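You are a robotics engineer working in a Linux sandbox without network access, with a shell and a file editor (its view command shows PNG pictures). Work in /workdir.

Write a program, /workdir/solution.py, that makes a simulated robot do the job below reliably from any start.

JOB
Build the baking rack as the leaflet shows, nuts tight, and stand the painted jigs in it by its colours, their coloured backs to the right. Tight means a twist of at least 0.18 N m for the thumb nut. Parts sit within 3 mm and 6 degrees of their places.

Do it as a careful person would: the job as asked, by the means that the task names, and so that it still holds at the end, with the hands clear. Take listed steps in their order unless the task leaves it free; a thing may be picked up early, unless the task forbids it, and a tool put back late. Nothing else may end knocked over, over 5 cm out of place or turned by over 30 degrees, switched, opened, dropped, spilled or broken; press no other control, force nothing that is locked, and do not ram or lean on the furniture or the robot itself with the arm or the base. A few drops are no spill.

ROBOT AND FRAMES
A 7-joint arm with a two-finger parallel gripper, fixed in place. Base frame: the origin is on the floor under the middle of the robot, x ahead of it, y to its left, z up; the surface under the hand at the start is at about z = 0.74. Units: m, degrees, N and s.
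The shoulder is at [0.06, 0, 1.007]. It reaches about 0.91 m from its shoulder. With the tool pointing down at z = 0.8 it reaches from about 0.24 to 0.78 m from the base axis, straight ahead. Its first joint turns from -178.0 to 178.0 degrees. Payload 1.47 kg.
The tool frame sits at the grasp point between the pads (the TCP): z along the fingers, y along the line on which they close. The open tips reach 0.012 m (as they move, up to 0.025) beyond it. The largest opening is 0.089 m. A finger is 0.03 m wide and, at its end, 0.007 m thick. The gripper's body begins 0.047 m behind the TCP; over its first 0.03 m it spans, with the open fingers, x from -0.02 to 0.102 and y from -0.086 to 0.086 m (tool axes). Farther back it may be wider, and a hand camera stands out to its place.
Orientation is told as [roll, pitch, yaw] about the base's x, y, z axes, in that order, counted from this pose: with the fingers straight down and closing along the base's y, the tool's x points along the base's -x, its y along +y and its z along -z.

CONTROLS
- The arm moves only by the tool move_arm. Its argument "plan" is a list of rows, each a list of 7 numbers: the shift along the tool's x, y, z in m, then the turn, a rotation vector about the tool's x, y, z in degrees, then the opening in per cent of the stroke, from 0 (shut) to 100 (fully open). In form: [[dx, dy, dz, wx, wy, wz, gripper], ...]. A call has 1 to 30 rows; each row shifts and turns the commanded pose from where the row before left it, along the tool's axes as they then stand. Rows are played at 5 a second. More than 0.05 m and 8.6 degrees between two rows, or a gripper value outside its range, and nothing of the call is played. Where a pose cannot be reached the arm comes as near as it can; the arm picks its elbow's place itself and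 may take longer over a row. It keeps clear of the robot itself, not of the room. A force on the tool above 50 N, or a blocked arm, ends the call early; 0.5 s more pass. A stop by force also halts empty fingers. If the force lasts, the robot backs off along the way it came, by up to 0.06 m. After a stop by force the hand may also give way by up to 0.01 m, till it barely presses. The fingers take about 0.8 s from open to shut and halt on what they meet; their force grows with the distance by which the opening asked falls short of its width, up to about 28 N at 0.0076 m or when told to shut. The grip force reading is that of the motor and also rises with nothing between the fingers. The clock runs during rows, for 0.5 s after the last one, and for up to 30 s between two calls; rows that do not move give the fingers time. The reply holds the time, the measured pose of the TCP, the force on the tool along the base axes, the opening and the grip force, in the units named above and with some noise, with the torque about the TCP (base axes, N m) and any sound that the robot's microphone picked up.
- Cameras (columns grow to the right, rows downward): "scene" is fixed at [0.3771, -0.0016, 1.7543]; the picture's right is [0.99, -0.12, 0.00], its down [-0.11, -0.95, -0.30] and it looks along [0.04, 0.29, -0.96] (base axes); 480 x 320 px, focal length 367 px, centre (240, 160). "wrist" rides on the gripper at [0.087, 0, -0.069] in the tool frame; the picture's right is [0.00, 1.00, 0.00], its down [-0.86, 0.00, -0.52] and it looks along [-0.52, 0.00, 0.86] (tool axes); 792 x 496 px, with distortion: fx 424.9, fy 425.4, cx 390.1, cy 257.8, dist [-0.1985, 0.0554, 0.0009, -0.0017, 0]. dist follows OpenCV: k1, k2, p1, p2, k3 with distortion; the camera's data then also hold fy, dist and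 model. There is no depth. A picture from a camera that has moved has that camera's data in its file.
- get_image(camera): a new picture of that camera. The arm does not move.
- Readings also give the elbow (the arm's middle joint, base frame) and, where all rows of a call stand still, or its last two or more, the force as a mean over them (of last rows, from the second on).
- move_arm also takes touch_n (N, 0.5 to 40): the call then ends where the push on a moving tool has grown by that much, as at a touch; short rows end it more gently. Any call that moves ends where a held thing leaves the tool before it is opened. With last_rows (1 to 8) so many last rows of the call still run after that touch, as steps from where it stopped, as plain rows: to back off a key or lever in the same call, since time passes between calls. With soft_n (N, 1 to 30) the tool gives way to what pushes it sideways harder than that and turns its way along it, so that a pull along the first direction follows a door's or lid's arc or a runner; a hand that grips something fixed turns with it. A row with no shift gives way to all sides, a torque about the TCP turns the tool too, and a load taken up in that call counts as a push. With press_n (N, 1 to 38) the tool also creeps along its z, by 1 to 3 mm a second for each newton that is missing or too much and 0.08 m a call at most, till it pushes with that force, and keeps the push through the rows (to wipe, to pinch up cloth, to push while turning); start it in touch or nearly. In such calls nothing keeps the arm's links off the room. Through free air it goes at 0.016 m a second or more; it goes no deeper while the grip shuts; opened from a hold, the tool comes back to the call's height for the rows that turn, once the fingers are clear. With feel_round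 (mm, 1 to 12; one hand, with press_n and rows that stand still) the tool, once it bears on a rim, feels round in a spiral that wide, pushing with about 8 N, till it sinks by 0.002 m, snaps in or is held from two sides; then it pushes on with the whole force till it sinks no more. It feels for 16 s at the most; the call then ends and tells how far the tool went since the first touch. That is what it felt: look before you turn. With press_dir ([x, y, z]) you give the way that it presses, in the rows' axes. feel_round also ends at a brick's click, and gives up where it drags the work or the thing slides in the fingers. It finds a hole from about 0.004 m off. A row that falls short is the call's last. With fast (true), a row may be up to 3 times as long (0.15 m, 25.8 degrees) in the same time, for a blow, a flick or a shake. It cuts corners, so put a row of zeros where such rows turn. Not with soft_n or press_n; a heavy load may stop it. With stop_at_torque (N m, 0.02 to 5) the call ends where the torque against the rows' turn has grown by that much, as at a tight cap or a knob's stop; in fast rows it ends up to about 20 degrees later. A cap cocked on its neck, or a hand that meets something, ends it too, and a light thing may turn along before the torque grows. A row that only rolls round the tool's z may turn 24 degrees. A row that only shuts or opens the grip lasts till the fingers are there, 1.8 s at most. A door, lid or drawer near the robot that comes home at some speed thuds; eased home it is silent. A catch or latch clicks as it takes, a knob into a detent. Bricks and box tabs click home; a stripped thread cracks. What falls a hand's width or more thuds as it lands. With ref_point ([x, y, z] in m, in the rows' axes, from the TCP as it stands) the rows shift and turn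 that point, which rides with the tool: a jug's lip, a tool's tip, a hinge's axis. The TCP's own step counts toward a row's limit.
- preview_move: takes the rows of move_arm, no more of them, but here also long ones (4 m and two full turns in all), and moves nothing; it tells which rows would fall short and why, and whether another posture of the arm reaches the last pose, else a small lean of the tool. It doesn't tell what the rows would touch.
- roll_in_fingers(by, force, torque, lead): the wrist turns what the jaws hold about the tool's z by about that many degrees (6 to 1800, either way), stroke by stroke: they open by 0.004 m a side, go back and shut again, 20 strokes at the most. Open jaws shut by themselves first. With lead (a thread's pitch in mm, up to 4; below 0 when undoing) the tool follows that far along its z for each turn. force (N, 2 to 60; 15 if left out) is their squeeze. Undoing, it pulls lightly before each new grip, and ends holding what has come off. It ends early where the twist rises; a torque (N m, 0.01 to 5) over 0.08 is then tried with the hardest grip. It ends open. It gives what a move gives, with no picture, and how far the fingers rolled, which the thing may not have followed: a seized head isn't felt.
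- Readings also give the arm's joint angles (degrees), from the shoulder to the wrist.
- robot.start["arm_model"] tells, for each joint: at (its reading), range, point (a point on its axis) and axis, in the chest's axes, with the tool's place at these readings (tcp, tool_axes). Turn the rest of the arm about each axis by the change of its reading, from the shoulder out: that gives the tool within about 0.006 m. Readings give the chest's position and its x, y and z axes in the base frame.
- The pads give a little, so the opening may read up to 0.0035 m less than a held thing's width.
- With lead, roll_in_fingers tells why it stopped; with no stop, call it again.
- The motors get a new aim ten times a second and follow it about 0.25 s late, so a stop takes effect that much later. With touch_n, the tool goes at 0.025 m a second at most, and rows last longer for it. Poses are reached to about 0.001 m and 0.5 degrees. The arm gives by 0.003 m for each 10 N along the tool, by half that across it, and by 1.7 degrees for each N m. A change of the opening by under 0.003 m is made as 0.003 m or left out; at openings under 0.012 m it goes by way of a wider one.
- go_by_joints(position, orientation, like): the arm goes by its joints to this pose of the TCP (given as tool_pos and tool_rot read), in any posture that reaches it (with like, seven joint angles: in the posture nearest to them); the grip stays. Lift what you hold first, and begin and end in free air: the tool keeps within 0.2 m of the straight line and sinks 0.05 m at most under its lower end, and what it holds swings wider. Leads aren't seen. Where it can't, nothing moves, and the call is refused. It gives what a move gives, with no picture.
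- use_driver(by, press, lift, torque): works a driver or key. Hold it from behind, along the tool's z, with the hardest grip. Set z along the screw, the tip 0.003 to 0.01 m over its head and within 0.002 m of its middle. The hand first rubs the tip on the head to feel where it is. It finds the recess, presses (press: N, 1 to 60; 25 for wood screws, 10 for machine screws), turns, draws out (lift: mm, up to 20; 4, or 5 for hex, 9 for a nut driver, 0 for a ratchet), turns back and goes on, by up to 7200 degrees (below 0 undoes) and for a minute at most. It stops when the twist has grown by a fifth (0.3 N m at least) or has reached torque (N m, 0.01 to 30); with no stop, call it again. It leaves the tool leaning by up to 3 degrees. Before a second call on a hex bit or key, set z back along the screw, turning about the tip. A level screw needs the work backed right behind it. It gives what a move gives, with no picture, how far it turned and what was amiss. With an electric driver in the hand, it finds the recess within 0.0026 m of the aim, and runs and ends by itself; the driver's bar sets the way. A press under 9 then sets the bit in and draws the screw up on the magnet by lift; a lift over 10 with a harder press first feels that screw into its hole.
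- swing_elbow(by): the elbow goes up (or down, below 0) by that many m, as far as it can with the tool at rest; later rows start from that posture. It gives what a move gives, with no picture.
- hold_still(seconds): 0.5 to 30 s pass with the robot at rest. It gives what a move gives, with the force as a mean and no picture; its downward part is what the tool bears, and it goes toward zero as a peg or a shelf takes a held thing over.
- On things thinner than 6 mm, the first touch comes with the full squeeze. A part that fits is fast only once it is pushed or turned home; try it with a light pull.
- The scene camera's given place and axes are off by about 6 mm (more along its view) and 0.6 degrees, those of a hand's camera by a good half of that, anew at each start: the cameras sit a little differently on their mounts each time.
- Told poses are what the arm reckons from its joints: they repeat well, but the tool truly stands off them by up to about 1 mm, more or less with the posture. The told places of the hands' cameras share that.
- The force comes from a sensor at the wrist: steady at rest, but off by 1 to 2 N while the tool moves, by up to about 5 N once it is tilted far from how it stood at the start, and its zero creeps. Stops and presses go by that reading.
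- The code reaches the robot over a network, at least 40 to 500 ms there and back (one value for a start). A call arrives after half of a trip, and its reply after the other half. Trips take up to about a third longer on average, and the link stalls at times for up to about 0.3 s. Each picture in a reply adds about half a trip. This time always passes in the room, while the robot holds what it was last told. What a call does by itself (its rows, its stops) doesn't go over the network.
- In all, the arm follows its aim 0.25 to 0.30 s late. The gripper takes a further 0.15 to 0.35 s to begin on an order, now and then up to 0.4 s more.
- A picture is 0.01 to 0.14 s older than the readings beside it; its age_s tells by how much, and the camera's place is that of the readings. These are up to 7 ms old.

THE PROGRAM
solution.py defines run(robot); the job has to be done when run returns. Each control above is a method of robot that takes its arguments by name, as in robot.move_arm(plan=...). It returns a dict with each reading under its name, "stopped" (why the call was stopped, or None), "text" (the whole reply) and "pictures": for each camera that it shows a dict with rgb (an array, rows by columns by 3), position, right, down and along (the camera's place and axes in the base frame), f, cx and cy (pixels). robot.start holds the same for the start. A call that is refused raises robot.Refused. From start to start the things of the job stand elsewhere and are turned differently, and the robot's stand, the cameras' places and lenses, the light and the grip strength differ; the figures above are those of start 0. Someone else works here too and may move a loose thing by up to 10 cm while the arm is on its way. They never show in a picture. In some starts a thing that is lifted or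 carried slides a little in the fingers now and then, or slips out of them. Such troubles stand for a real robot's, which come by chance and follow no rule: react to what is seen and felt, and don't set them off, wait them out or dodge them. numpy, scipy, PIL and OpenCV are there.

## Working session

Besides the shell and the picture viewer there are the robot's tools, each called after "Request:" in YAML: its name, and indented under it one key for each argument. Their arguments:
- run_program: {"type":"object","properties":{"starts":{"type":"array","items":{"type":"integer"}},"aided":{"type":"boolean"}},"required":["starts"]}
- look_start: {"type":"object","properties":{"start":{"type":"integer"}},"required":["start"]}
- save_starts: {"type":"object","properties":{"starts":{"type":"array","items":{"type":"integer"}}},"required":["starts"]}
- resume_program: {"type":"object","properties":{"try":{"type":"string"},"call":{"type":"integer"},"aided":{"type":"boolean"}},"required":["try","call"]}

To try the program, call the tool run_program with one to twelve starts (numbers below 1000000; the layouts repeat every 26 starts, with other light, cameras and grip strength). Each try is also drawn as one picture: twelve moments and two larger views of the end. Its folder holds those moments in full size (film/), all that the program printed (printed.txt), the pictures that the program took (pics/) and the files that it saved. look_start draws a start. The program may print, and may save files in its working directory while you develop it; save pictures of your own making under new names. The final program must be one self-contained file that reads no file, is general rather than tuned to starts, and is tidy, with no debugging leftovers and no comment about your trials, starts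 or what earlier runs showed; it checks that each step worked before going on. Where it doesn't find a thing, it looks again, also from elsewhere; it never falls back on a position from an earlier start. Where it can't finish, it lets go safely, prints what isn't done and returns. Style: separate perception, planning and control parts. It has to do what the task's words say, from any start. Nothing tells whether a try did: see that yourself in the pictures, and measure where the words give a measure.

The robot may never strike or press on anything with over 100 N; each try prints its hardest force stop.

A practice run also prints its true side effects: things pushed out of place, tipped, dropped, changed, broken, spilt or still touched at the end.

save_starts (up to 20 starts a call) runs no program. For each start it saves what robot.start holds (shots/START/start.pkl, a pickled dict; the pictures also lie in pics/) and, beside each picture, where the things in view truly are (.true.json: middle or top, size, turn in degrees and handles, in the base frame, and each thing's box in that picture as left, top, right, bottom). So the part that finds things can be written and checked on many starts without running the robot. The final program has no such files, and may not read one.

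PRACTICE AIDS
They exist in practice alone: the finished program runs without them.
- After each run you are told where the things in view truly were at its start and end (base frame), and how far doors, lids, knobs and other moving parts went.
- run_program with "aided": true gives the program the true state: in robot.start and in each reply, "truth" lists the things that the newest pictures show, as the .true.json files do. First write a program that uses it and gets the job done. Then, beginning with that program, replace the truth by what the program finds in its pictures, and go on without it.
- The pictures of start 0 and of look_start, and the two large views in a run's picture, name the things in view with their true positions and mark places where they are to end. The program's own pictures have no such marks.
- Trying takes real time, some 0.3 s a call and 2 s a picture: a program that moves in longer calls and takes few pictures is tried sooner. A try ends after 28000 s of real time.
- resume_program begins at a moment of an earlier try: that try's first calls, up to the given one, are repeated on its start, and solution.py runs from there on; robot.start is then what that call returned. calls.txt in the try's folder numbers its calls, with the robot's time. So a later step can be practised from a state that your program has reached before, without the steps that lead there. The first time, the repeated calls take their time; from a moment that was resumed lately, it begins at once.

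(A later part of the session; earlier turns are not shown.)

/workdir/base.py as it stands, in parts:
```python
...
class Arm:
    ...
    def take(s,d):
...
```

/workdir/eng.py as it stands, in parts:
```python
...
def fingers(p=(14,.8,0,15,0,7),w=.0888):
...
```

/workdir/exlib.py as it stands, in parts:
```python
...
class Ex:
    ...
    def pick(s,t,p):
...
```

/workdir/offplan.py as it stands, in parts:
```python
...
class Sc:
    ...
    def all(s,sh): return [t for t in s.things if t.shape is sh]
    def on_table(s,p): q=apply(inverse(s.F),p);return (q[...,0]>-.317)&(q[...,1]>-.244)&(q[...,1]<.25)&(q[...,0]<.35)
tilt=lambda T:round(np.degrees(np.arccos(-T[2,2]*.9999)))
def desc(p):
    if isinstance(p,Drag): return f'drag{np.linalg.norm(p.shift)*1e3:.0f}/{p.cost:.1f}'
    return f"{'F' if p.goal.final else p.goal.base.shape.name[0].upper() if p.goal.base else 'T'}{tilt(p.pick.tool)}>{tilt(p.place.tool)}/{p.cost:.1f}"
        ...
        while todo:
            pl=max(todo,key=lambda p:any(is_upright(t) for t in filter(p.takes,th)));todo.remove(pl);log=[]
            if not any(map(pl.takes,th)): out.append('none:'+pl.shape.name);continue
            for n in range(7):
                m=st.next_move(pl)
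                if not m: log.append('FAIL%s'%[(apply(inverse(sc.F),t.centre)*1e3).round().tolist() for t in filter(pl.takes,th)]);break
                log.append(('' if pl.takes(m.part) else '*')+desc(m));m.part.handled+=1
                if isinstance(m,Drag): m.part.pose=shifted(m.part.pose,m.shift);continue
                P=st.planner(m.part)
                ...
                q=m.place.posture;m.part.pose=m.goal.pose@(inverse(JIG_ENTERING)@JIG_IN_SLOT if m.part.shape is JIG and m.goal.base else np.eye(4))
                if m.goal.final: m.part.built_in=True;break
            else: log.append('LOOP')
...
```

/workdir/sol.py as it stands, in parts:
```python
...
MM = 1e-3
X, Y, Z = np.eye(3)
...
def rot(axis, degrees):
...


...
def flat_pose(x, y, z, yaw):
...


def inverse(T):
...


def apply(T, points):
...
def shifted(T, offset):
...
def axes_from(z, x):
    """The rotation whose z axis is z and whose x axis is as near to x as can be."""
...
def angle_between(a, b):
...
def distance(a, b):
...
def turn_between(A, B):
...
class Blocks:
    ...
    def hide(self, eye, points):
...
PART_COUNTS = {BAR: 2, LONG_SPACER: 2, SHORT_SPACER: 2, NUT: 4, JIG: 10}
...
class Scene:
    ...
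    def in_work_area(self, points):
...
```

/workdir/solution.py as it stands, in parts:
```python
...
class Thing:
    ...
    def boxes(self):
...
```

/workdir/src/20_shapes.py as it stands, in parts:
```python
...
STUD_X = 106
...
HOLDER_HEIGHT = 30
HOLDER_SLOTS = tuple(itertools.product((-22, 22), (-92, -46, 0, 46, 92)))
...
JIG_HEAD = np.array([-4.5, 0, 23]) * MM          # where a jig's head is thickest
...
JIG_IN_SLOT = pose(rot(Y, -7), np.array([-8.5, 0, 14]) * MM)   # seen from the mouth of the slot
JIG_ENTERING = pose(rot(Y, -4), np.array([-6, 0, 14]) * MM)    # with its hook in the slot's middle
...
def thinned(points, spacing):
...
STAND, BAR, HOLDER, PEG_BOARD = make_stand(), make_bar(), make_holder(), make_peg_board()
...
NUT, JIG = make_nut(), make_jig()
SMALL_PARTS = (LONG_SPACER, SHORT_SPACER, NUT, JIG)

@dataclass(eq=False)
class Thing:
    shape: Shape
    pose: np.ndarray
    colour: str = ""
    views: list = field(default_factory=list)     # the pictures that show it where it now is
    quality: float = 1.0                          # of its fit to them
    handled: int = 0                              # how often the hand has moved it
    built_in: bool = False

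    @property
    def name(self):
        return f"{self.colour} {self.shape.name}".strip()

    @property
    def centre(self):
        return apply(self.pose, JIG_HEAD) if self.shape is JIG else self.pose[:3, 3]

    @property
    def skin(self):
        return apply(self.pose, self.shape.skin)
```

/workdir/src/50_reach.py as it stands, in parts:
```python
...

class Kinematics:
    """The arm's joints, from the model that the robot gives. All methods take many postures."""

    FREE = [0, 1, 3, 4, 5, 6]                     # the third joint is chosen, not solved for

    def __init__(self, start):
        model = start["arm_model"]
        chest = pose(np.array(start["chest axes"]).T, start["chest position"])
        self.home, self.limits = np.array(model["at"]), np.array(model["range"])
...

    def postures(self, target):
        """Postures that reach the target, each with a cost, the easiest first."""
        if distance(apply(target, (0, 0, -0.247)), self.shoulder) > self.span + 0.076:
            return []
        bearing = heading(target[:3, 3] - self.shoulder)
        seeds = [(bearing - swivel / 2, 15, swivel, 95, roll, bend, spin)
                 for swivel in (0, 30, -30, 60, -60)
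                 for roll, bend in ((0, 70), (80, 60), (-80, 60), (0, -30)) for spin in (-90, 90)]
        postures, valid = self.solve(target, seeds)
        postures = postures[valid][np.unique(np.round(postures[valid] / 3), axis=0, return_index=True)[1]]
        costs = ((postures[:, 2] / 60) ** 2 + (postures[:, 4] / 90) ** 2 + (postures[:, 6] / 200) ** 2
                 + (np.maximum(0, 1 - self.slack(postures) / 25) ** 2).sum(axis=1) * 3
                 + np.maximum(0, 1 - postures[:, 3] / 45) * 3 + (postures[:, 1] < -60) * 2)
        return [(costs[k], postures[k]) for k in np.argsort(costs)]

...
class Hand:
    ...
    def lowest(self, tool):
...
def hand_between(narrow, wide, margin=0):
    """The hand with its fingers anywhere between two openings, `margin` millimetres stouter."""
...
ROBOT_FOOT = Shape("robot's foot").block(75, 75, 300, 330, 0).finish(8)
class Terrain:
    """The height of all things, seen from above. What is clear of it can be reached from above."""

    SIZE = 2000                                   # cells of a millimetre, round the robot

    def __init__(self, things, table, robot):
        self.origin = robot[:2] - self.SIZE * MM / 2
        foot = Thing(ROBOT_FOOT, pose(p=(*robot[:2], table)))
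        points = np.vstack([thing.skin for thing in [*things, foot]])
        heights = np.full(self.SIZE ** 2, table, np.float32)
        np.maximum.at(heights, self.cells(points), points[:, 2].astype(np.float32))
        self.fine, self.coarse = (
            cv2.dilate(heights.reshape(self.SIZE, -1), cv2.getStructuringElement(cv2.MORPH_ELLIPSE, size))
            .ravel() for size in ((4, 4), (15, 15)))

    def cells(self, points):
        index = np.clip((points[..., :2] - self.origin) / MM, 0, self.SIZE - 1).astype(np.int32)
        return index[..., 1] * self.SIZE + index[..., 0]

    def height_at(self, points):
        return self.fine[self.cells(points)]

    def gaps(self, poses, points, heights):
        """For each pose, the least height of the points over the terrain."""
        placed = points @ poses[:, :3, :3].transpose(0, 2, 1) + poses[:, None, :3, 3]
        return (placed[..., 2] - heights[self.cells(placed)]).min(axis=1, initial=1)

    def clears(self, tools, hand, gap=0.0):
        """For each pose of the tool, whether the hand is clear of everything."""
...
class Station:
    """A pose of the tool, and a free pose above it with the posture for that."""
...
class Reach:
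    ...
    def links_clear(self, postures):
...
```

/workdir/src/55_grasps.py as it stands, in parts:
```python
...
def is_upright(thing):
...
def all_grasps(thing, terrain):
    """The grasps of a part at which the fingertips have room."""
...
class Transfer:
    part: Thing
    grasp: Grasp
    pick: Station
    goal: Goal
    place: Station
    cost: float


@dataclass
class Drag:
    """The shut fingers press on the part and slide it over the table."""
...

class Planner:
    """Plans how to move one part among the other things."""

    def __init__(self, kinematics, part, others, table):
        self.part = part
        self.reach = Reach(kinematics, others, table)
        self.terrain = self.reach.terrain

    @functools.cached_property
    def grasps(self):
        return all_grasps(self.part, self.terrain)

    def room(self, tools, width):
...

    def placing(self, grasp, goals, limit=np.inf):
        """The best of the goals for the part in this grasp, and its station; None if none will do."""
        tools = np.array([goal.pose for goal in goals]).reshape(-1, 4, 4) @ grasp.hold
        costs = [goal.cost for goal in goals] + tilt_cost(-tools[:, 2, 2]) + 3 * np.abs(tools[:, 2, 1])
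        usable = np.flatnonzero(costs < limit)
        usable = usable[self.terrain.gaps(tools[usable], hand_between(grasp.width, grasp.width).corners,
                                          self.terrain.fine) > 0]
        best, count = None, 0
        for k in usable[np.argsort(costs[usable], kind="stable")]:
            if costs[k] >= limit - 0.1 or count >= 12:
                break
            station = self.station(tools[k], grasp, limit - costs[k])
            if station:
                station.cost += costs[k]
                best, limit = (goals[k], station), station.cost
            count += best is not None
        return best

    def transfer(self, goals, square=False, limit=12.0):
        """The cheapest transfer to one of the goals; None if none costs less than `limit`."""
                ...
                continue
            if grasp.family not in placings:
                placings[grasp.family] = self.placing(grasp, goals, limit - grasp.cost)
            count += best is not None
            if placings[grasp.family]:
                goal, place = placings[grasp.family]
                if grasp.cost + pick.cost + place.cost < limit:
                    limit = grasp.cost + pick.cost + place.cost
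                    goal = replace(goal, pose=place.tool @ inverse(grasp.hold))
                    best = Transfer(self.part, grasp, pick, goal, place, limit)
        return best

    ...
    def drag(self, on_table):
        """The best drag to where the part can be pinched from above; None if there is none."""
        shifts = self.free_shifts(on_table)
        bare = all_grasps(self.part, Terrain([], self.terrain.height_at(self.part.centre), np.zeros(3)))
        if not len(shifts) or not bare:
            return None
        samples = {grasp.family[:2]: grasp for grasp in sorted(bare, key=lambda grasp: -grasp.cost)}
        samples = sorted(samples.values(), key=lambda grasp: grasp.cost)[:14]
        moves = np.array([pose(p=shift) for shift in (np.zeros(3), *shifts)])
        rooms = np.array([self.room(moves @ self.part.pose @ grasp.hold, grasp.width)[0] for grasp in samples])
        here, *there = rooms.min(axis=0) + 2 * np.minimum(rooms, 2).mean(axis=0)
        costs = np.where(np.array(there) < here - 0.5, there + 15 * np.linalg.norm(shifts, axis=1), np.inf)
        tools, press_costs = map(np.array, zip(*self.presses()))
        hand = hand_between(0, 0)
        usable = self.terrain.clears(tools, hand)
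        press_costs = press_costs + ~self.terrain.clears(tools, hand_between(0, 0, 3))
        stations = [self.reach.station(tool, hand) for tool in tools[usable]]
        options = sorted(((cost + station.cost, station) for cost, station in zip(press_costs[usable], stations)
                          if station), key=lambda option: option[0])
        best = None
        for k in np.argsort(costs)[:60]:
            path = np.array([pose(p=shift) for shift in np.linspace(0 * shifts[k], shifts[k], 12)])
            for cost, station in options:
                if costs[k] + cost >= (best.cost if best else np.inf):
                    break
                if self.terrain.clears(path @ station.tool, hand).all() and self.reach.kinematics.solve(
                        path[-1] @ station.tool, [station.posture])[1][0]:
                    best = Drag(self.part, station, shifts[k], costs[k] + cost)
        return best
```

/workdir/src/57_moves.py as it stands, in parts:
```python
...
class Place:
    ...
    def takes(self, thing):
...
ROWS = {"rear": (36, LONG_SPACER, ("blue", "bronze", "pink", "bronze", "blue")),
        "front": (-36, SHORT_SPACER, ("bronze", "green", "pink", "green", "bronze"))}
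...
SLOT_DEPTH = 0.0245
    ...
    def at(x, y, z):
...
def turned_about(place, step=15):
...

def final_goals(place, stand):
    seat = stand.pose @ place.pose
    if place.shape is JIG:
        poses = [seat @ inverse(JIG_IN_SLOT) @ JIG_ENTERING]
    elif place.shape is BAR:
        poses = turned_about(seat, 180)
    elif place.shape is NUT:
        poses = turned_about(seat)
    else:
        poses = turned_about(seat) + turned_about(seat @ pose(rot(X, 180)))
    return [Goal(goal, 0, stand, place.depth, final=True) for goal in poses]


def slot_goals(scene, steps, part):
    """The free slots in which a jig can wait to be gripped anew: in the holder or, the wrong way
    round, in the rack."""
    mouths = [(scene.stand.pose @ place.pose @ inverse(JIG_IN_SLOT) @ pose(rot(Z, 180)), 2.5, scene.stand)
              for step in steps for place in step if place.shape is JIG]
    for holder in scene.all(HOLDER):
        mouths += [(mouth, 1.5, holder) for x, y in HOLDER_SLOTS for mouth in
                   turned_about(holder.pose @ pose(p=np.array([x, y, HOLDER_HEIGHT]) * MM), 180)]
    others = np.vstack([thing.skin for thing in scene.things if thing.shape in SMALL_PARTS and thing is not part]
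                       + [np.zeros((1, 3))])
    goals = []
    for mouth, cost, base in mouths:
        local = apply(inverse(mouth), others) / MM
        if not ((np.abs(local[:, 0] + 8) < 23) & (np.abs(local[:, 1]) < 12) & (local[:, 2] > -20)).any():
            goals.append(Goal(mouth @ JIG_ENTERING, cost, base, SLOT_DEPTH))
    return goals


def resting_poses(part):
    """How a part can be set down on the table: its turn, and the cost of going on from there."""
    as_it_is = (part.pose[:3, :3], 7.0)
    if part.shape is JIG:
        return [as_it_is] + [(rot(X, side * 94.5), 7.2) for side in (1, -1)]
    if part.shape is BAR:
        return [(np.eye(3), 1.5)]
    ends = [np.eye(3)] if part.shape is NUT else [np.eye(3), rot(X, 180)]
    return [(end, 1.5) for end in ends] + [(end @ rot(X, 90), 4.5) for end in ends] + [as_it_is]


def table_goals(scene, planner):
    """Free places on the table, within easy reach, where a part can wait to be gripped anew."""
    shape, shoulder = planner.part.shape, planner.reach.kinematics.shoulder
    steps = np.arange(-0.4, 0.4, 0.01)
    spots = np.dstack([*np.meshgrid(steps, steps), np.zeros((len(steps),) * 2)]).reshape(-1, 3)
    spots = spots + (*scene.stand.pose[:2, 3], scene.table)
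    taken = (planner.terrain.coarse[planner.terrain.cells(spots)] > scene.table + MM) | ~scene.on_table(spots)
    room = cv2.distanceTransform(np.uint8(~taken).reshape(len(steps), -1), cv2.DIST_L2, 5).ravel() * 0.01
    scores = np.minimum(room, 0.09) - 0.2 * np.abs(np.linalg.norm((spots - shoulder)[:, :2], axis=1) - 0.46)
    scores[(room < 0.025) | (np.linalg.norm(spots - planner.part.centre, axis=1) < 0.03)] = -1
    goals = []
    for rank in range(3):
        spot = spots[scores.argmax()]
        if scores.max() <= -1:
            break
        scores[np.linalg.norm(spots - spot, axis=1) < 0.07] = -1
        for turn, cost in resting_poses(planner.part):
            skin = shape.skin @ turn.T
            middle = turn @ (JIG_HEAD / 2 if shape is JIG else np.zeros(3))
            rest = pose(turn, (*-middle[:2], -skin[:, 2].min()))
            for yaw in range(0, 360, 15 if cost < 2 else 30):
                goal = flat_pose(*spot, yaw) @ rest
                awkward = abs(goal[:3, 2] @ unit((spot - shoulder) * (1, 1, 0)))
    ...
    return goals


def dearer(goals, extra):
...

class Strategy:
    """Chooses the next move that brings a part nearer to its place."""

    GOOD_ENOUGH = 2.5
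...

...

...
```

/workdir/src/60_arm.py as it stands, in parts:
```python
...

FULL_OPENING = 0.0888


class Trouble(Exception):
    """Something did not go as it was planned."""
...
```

View /workdir/v/a.png

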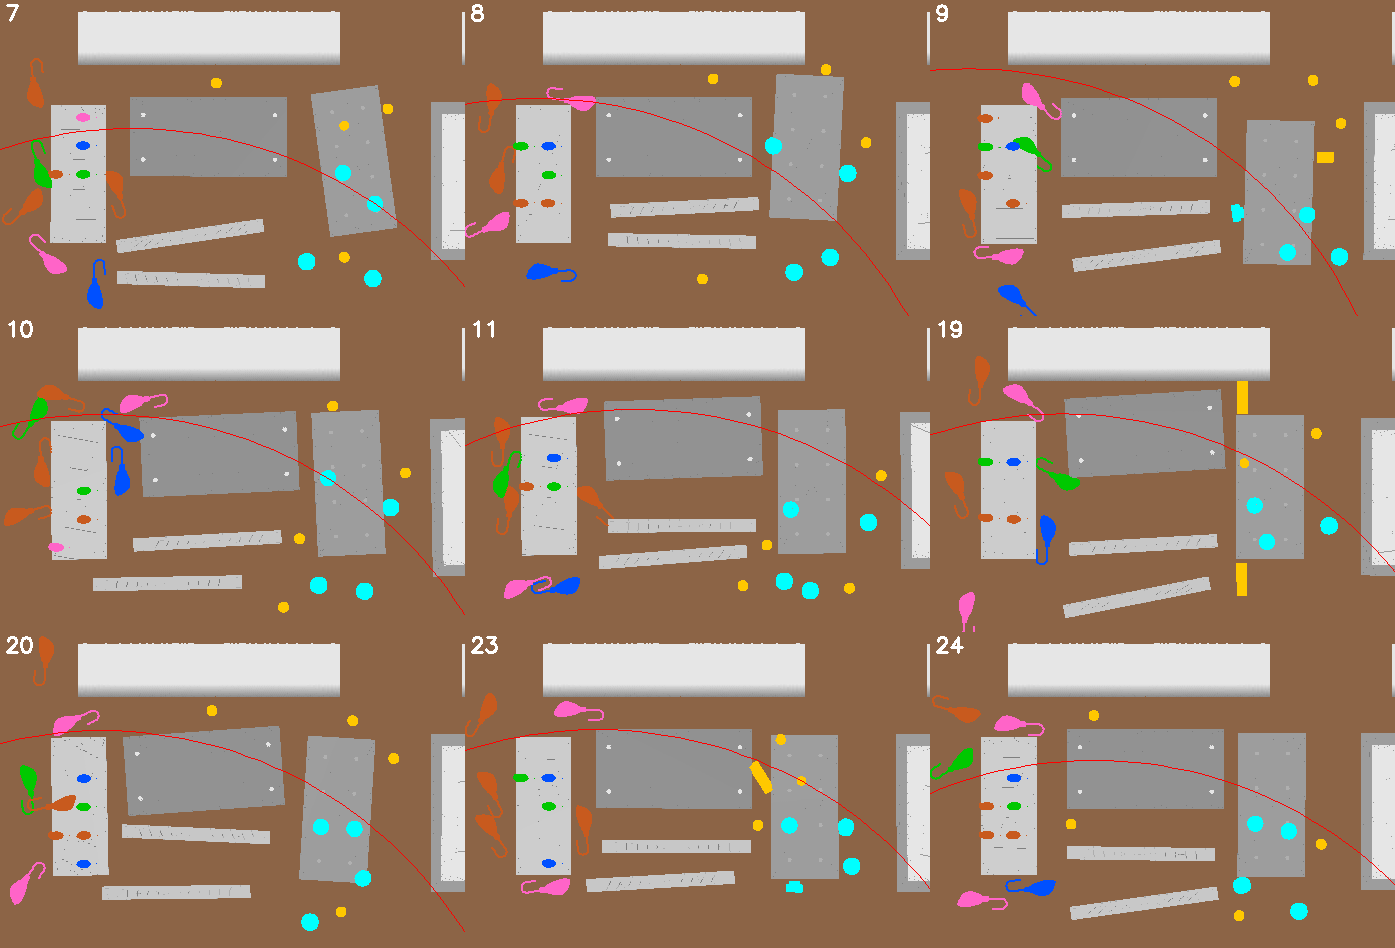

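```bash
cd /workdir; python - <<'E'
s=open('src/55_grasps.py').read()
old=s[s.index("@dataclass\nclass Goal:"):s.index("@dataclass\nclass Transfer")]
new='''@dataclass
class Goal:
    """A pose for a part. It begins to go onto its studs or into its slot `depth` above that pose."""
    offset: np.ndarray        # the pose, in the frame of the base if there is one
    cost: float = 0.0
    base: Thing = None        # what it goes onto or into, other than the table
    depth: float = 0.0
    final: bool = False

    @property
    def pose(self):
        return self.base.pose @ self.offset if self.base else self.offset


'''
s=s.replace(old,new)
s=s.replace('''    place: Station
    cost: float

''','''    place: Station
    cost: float
    choices: list             # the goals from which the goal was chosen

''')
old=s[s.index("@dataclass\nclass Drag:"):s.index("class Planner:")]
new='''@dataclass
class Slide:
    """The hand slides a thing over the table: in a grasp, or else under the shut fingers."""
    part: Thing
    grasp: Grasp
    pick: Station
    end: np.ndarray           # the tool's pose at the end
    cost: float


'''
s=s.replace(old,new)
s=s.replace('''                    goal = replace(goal, pose=place.tool @ inverse(grasp.hold))
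                    best = Transfer(self.part, grasp, pick, goal, place, limit)''','''                    spin = inverse(goal.pose) @ place.tool @ inverse(grasp.hold)
                    goal = replace(goal, offset=goal.offset @ spin)
                    best = Transfer(self.part, grasp, pick, goal, place, limit, goals)''')
s=s.replace("best = Drag(self.part, station, shifts[k], costs[k] + cost)","best = Slide(self.part, None, station, path[-1] @ station.tool, costs[k] + cost)")
s=s.replace('''        return all_grasps(self.part, self.terrain)
''','''        grasps = all_grasps(self.part, self.terrain)
        for grasp, tool in itertools.product(grasps, self.part.failed_picks):
            grasp.cost += 1.5 * np.allclose((self.part.pose @ grasp.hold)[:3, :3], tool[:3, :3], atol=0.2)
        return grasps
''')
open('src/55_grasps.py','w').write(s)

s=open('src/20_shapes.py').read()
s=s.replace('''    built_in: bool = False
''','''    failed_picks: list = field(default_factory=list)
    tight: bool = False
    built_in: bool = False
''')
open('src/20_shapes.py','w').write(s)

s=open('src/50_reach.py').read()
s=s.replace('''    def postures(self, target):
        """Postures that reach the target, each with a cost, the easiest first."""''','''    def postures(self, target, swivels=(0, 30, -30, 60, -60)):
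        """Postures that reach the target, each with a cost, the easiest first."""''').replace("for swivel in (0, 30, -30, 60, -60)","for swivel in swivels")
s=s.replace('''    SIZE = 2000                                   # cells of a millimetre, round the robot

    def __init__(self, things, table, robot):
        self.origin = robot[:2] - self.SIZE * MM / 2
        foot = Thing(ROBOT_FOOT, pose(p=(*robot[:2], table)))
        points = np.vstack([thing.skin for thing in [*things, foot]])
        heights = np.full(self.SIZE ** 2, table, np.float32)
        np.maximum.at(heights, self.cells(points), points[:, 2].astype(np.float32))
        self.fine, self.coarse = (
            cv2.dilate(heights.reshape(self.SIZE, -1), cv2.getStructuringElement(cv2.MORPH_ELLIPSE, size))
            .ravel() for size in ((4, 4), (15, 15)))

    def cells(self, points):
        index = np.clip((points[..., :2] - self.origin) / MM, 0, self.SIZE - 1).astype(np.int32)
        return index[..., 1] * self.SIZE + index[..., 0]
''','''    def __init__(self, things, table, robot):
        foot = Thing(ROBOT_FOOT, pose(p=(*robot[:2], table)))
        points = np.vstack([thing.skin for thing in [*things, foot]])
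        self.origin = points[:, :2].min(axis=0) - 12 * MM
        self.size = ((points[:, :2].max(axis=0) - self.origin) / MM + 12).astype(np.int32)   # in millimetres
        heights = np.full(self.size.prod(), table, np.float32)
        np.maximum.at(heights, self.cells(points), points[:, 2].astype(np.float32))
        self.fine, self.coarse = (
            cv2.dilate(heights.reshape(self.size[::-1]), cv2.getStructuringElement(cv2.MORPH_ELLIPSE, size))
            .ravel() for size in ((4, 4), (15, 15)))

    def cells(self, points):
        column, row = (np.clip((points[..., k] - self.origin[k]) / MM, 0, self.size[k] - 1).astype(np.int32)
                       for k in (0, 1))
        return row * self.size[0] + column
''')
s+='''
    def viewpoints(self, mount, target, span, headroom, blocks):
        """The stations from which the camera looks at the target, with the side that it is on."""
        hand, found = hand_between(FULL_OPENING, FULL_OPENING), []
        for slant, cost in ((31, 0), (14, 0.5), (48, 1)):
            for azimuth in range(0, 360, 30):
                back = rot(Z, azimuth) @ rot(Y, slant) @ Z
                tool = pose(axes_from(-back, np.cross(back, Z)), target + span * back) @ inverse(mount)
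                tool = shifted(tool, back / back[2] * max(0, self.table + headroom - hand.lowest(tool)))
                if self.terrain.clears(tool[None], hand, 0.02)[0]:
                    hidden = blocks.hide(apply(tool, mount[:3, 3]), target[None] + 5 * MM * Z)[0]
                    found += [(back, Station(tool, tool, posture, cost + effort + 4 * hidden))
                              for effort, posture in self.kinematics.postures(tool, (0,))[:1]
                              if self.links_clear([posture])]
            if sum(station.cost < 2.5 for _, station in found) >= 7:
                break
        return found
'''
s=s.replace('''class Kinematics:''','''FULL_OPENING = 0.0888


class Kinematics:''')
open('src/50_reach.py','w').write(s)
s=open('src/60_arm.py').read()
s=s.replace('''FULL_OPENING = 0.0888


''','')
open('src/60_arm.py','w').write(s)

s=open('src/57_moves.py').read()
old=s[s.index("def final_goals"):s.index("def resting_poses")]
new='''def final_goals(place, stand):
    if place.shape is JIG:
        offsets = [place.pose @ inverse(JIG_IN_SLOT) @ JIG_ENTERING]
    elif place.shape is BAR:
        offsets = turned_about(place.pose, 180)
    elif place.shape is NUT:
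        offsets = turned_about(place.pose)
    else:
        offsets = turned_about(place.pose) + turned_about(place.pose @ pose(rot(X, 180)))
    return [Goal(offset, 0, stand, place.depth, final=True) for offset in offsets]


def slot_goals(scene, steps, part):
    """The free slots in which a jig can wait to be gripped anew: in the holder or, the wrong way
    round, in the finished rack."""
    mouths = [(mouth, 1.5, holder) for holder in scene.all(HOLDER) for x, y in HOLDER_SLOTS
              for mouth in turned_about(pose(p=np.array([x, y, HOLDER_HEIGHT]) * MM), 180)]
    places = list(itertools.chain(*steps))
    if all(place.part for place in places if place.shape is not JIG):
        mouths += [(place.pose @ inverse(JIG_IN_SLOT) @ pose(rot(Z, 180)), 2.5, scene.stand)
                   for place in places if place.shape is JIG]
    others = np.vstack([thing.skin for thing in scene.others(part) if thing.shape in SMALL_PARTS] + [Z[None]])
    goals = []
    for mouth, cost, base in mouths:
        x, y, z = apply(inverse(base.pose @ mouth), others).T / MM
        if not ((np.abs(x + 5) < 20) & (np.abs(y) < 12) & (z > -20) & (z < 80)).any():
            goals.append(Goal(mouth @ JIG_ENTERING, cost, base, SLOT_DEPTH))
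    return goals


'''
s=s.replace(old,new)
s=s.replace('''    taken = (planner.terrain.coarse[planner.terrain.cells(spots)] > scene.table + MM) | ~scene.on_table(spots)
''','''    taken = ((planner.terrain.coarse[planner.terrain.cells(spots)] > scene.table + MM) | ~scene.on_table(spots)
             | ~scene.in_work_area(spots) | (gap_to_stand(scene.stand.pose, spots) < 0.03))
''')
s=s.replace('''def table_goals(''','''def gap_to_stand(place, points):
    """How far the points lie outside the outline of the stand at this place."""
    return (np.abs(apply(inverse(place), points)[:, :2]) - STAND.boxes[0][1][:2]).max(axis=1)


def table_goals(''')
old=s[s.index("class Strategy:"):]
new='''def misfit(part, place, stand):
    """How far a part is from sitting at a place, as a share of what is allowed."""
    seat = stand.pose @ place.pose
    relative = inverse(seat) @ part.pose
    if part.shape is JIG:
        return max(distance(part.centre, apply(seat, JIG_HEAD)) / (3.5 * MM), angle_between(relative[:3, 2], Z) / 7,
                   angle_between(relative[:3, 0], X) / 30)
    if part.shape is BAR:
        ends = apply(relative, np.outer((-1, 1), STUD_X * MM * X))
        return max(np.linalg.norm(np.abs(ends) - STUD_X * MM * X, axis=1).max() / (2.2 * MM),
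                   angle_between(relative[:3, 2], Z) / 8)
    axis = relative[:3, 2] * (1 if part.shape is NUT else np.sign(relative[2, 2]))
    return max(np.linalg.norm(relative[:3, 3]) / (2.6 * MM), angle_between(axis, Z) / 12)


class Strategy:
    """Chooses the next move that brings a part nearer to its place."""

    GOOD_ENOUGH = 2.5
    DRAG_COST = 6.5
    EASY_REACH = 0.688        # from the shoulder, for a hand that points straight down
    LONGEST_PULL = 0.042      # of the stand, from where it first stood

    def __init__(self, kinematics, scene, steps):
        self.kinematics, self.scene, self.steps = kinematics, scene, steps
        self.stand_at_first = scene.stand.pose

    def planner(self, part):
        return Planner(self.kinematics, part, self.scene.others(part), self.scene.table)

    def loose(self):
        return [thing for thing in self.scene.things if thing.shape in PART_COUNTS and not thing.built_in]

    def next_place(self, places):
        """Of the open places of one step, the one to fill first."""
        def urgency(place):
            parts = list(filter(place.takes, self.scene.things))
            return (max((part.handled for part in parts if is_upright(part)), default=-1) if place.shape is JIG
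                    else -place.pose[1, 3] * (self.scene.stand.pose[:3, 1] @ (self.scene.stand.centre
                    - self.kinematics.shoulder)) if place.shape is BAR else 0)
        return max(places, key=urgency)

    def next_move(self, place):
        return self.clear_the_stand() or self.pull_the_stand() or self.advance(place) or self.clear_the_way(place)

    def advance(self, place):
        """The best move of a part for this place: into it, or else to where it is easier to take."""
        stand, best = self.scene.stand, None
        parts = sorted(filter(place.takes, self.scene.things), key=lambda part: (
            -part.handled * is_upright(part), not is_upright(part), distance(part.centre, stand.centre)))
        for part in parts:
            planner = self.planner(part)
            best = planner.transfer(final_goals(place, stand), place.shape in (NUT, BAR), best.cost if best else 18) or best
            if (not best or best.cost > self.GOOD_ENOUGH) and not planner.easy_to_take():
                best = self.aside(planner, best.cost if best else 18) or best
            if best and best.cost <= self.GOOD_ENOUGH + 3 * (place.shape is JIG):
                break
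        return best

    def aside(self, planner, limit):
        """The best move that leaves the part in a slot or on the table, easier to take than now."""
        part, best = planner.part, None
        again = 2.0 * part.handled                # moves that led nowhere make further ones dearer

        def bound():
            return best.cost if best else limit

        if part.shape is JIG:
            goals = slot_goals(self.scene, self.steps, part)
            best = planner.transfer(dearer(goals, again * is_upright(part)), limit=limit)
        if part.shape is not JIG or not is_upright(part):
            best = planner.transfer(dearer(table_goals(self.scene, planner), again), limit=bound()) or best
            if part.shape in SMALL_PARTS and bound() > self.DRAG_COST + again + 1:
                drag = planner.drag(self.scene.on_table)
                if drag and drag.cost + self.DRAG_COST + again < bound():
                    best = replace(drag, cost=drag.cost + self.DRAG_COST + again)
        return best

    def first_aside(self, parts):
        return next(filter(None, (self.aside(self.planner(part), 18) for part in parts)), None)

    def clear_the_stand(self):
        """A move of a loose part that lies on the stand, or so near that the rack would shut it in."""
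        stand, places = self.scene.stand, list(itertools.chain(*self.steps))
        room = 0.03 if not any(place.part for place in places) else 0
        return self.first_aside(
            part for part in self.loose() if part.shape is not BAR and part.handled < 4
            and part.centre[2] < self.scene.table + 0.03
            and gap_to_stand(stand.pose, part.skin).min() < room * (part.shape is JIG)
            and all(misfit(part, place, stand) > 2 for place in places if place.takes(part)))

    def clear_the_way(self, place):
        """A move of a loose thing that lies next to a part for this place, or next to the place."""
        parts = list(filter(place.takes, self.scene.things))
        spots = [part.centre for part in parts] + [apply(self.scene.stand.pose, place.pose[:3, 3])]
        gaps = {thing: min(distance(thing.centre, spot) for spot in spots) + 0.015 * thing.handled
                for thing in self.loose() if thing not in parts}
        return self.first_aside(thing for thing in sorted(gaps, key=gaps.get) if gaps[thing] < 0.1)

    def overreach(self, place):
        studs = apply(place, [(x * MM, row[0] * MM, 0) for x in (-STUD_X, STUD_X) for row in ROWS.values()])
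        return np.linalg.norm((studs - self.kinematics.shoulder)[:, :2], axis=1).max() - self.EASY_REACH

    def pull_the_stand(self):
        """If its studs are hard to reach, a slide of the stand toward the robot, held by a bar."""
        stand, scene = self.scene.stand, self.scene
        bars = [bar for bar in scene.all(BAR) if bar.built_in]
        if not bars or stand.handled >= 3 or self.overreach(stand.pose) < 6 * MM:
            return None
        obstacles = [(thing.skin[thing.skin[:, 2] < scene.table + 0.01], 30 if thing.shape in SMALL_PARTS else 300)
                     for thing in scene.others(stand) if not thing.built_in]
        obstacles = [(near, weight) for points, weight in obstacles
                     if len(near := thinned(points[gap_to_stand(stand.pose, points) < 0.08], 3 * MM))]

        def cost(end):
            pushed = sum(weight * max(0, 3 * MM - gap_to_stand(end, points).min()) for points, weight in obstacles)
            return (pushed + 300 * max(0, self.overreach(end)) + 10 * distance(end[:3, 3], stand.centre)
                    + 0.04 * turn_between(end, stand.pose))

        steps = np.arange(-0.042, 0.043, 0.006)
        ends = [self.stand_at_first @ flat_pose(x, y, 0, turn) for x in steps for y in steps
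                for turn in range(-15, 16, 3) if np.hypot(x, y) <= self.LONGEST_PULL]
        end = min((end for end in ends if self.overreach(end) < self.overreach(stand.pose) - 4 * MM),
                  key=cost, default=None)
        planner = self.planner(min(bars, key=lambda bar: distance(bar.centre, self.kinematics.shoulder)))
        for grasp in sorted(planner.grasps, key=lambda grasp: grasp.cost) if end is not None else ():
            station = planner.station(planner.part.pose @ grasp.hold, grasp, 2.5)
            if station:
                return Slide(planner.part, grasp, station, end @ inverse(stand.pose) @ station.tool, 0)
        return None
'''
s=s.replace(old,new)
open('src/57_moves.py','w').write(s)

s=open('src/55_grasps.py').read()
s=s.replace('''    def placing(self, grasp''','''    def easy_to_take(self):
        """Whether the part stands upright with room for a plain grasp from above."""
        upright = abs(self.part.pose[2, 2]) > 0.98 and (self.part.shape is not NUT or is_upright(self.part))
        return upright and any(self.station(self.part.pose @ grasp.hold, grasp, 1.5 - grasp.cost)
                               for grasp in self.grasps if grasp.square and grasp.cost < 1)

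    def placing(self, grasp''')
open('src/55_grasps.py','w').write(s)

s=open('offplan.py').read()
s=s.replace("tilt=lambda","    def others(s,*t): return [x for x in s.things if x not in t]\n    def in_work_area(s,p): return apply(inverse(s.F),p)[...,0]<.345\ntilt=lambda")
s=s.replace("if isinstance(p,Drag): return f'drag{np.linalg.norm(p.shift)*1e3:.0f}/{p.cost:.1f}'","if isinstance(p,Slide): return f\"{'pull' if p.grasp else 'drag'}{distance(p.end[:3,3],p.pick.tool[:3,3])*1e3:.0f},{turn_between(p.end,p.pick.tool):.0f}/{p.cost:.1f}\"")
s=s.replace("pl=max(todo,key=lambda p:any(is_upright(t) for t in filter(p.takes,th)))","pl=st.next_place(todo)").replace("range(7)","range(12)")
s=s.replace("if not any(map(pl.takes,th)): out.append('none:'+pl.shape.name);continue","if not any(map(pl.takes,th)): out.append('none:'+pl.shape.name);pl.part=1;continue")
s=s.replace("if isinstance(m,Drag): m.part.pose=shifted(m.part.pose,m.shift);continue","""if isinstance(m,Slide):
                    M=m.end@inverse(m.pick.tool)
                    for t in ([sc.stand]+[t for t in th if t.built_in] if m.grasp else [m.part]): t.pose=M@t.pose
                    if m.grasp: sc.stand.handled+=1;log[-1]+='>%.0f'%(st.overreach(sc.stand.pose)*1e3)
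                    continue""")
s=s.replace("m.part.built_in=True;break","m.part.built_in=True;pl.part=m.part;break")
s=s.replace("if not m: log.append(","if not m: pickle.dump(([(t.name,t.pose,t.built_in) for t in th],pl.name),open(f'v/fail{i}.pkl','wb'));log.append(")
open('offplan.py','w').write(s)
E
python build.py; (timeout 1500 python offplan.py 7 8 9 10 11 12 19 20 23 24 2 5 6 14 15 16 17 18 21 22 25 0 3 > off1.log 2>&1 &) ; sleep 100; cat off1.log
```

```text
7 27s l:*drag35,0/10.6 *T1>1/11.0 NOROUTE1 F15>15/0.2 | s:F30>30/3.5 | b:*pull42,12/0.0>5 F1>1/0.1 | j:H15>75/6.1 F1>3/0.1 | j:H45>45/6.5 F1>3/0.1 | j:H15>75/7.7 F1>3/0.2 | j:H60>30/5.9 F1>3/0.1 | j:drag35,0/10.0 H15>75/6.9 F1>3/0.1 | j:H14>75/8.0 F1>3/0.1
8 31s l:*T1>1/8.9 F30>30/0.5 | s:F45>45/3.9 | b:*pull43,9/0.0>-0 F1>1/0.0 | n:T15>15/2.4 F1>1/-0.0 | n:T30>30/3.1 F1>1/-0.2 | j:H30>60/4.7 F1>3/0.1 | j:H30>60/5.3 F1>3/0.1 | j:H15>75/7.8 NOROUTE2 F1>3/0.2 NOROUTE1 | j:H15>75/6.5 NOROUTE2 F1>3/0.1 NOROUTE1 | j:T1>1/7.9 H30>60/4.7 F1>3/0.1
```

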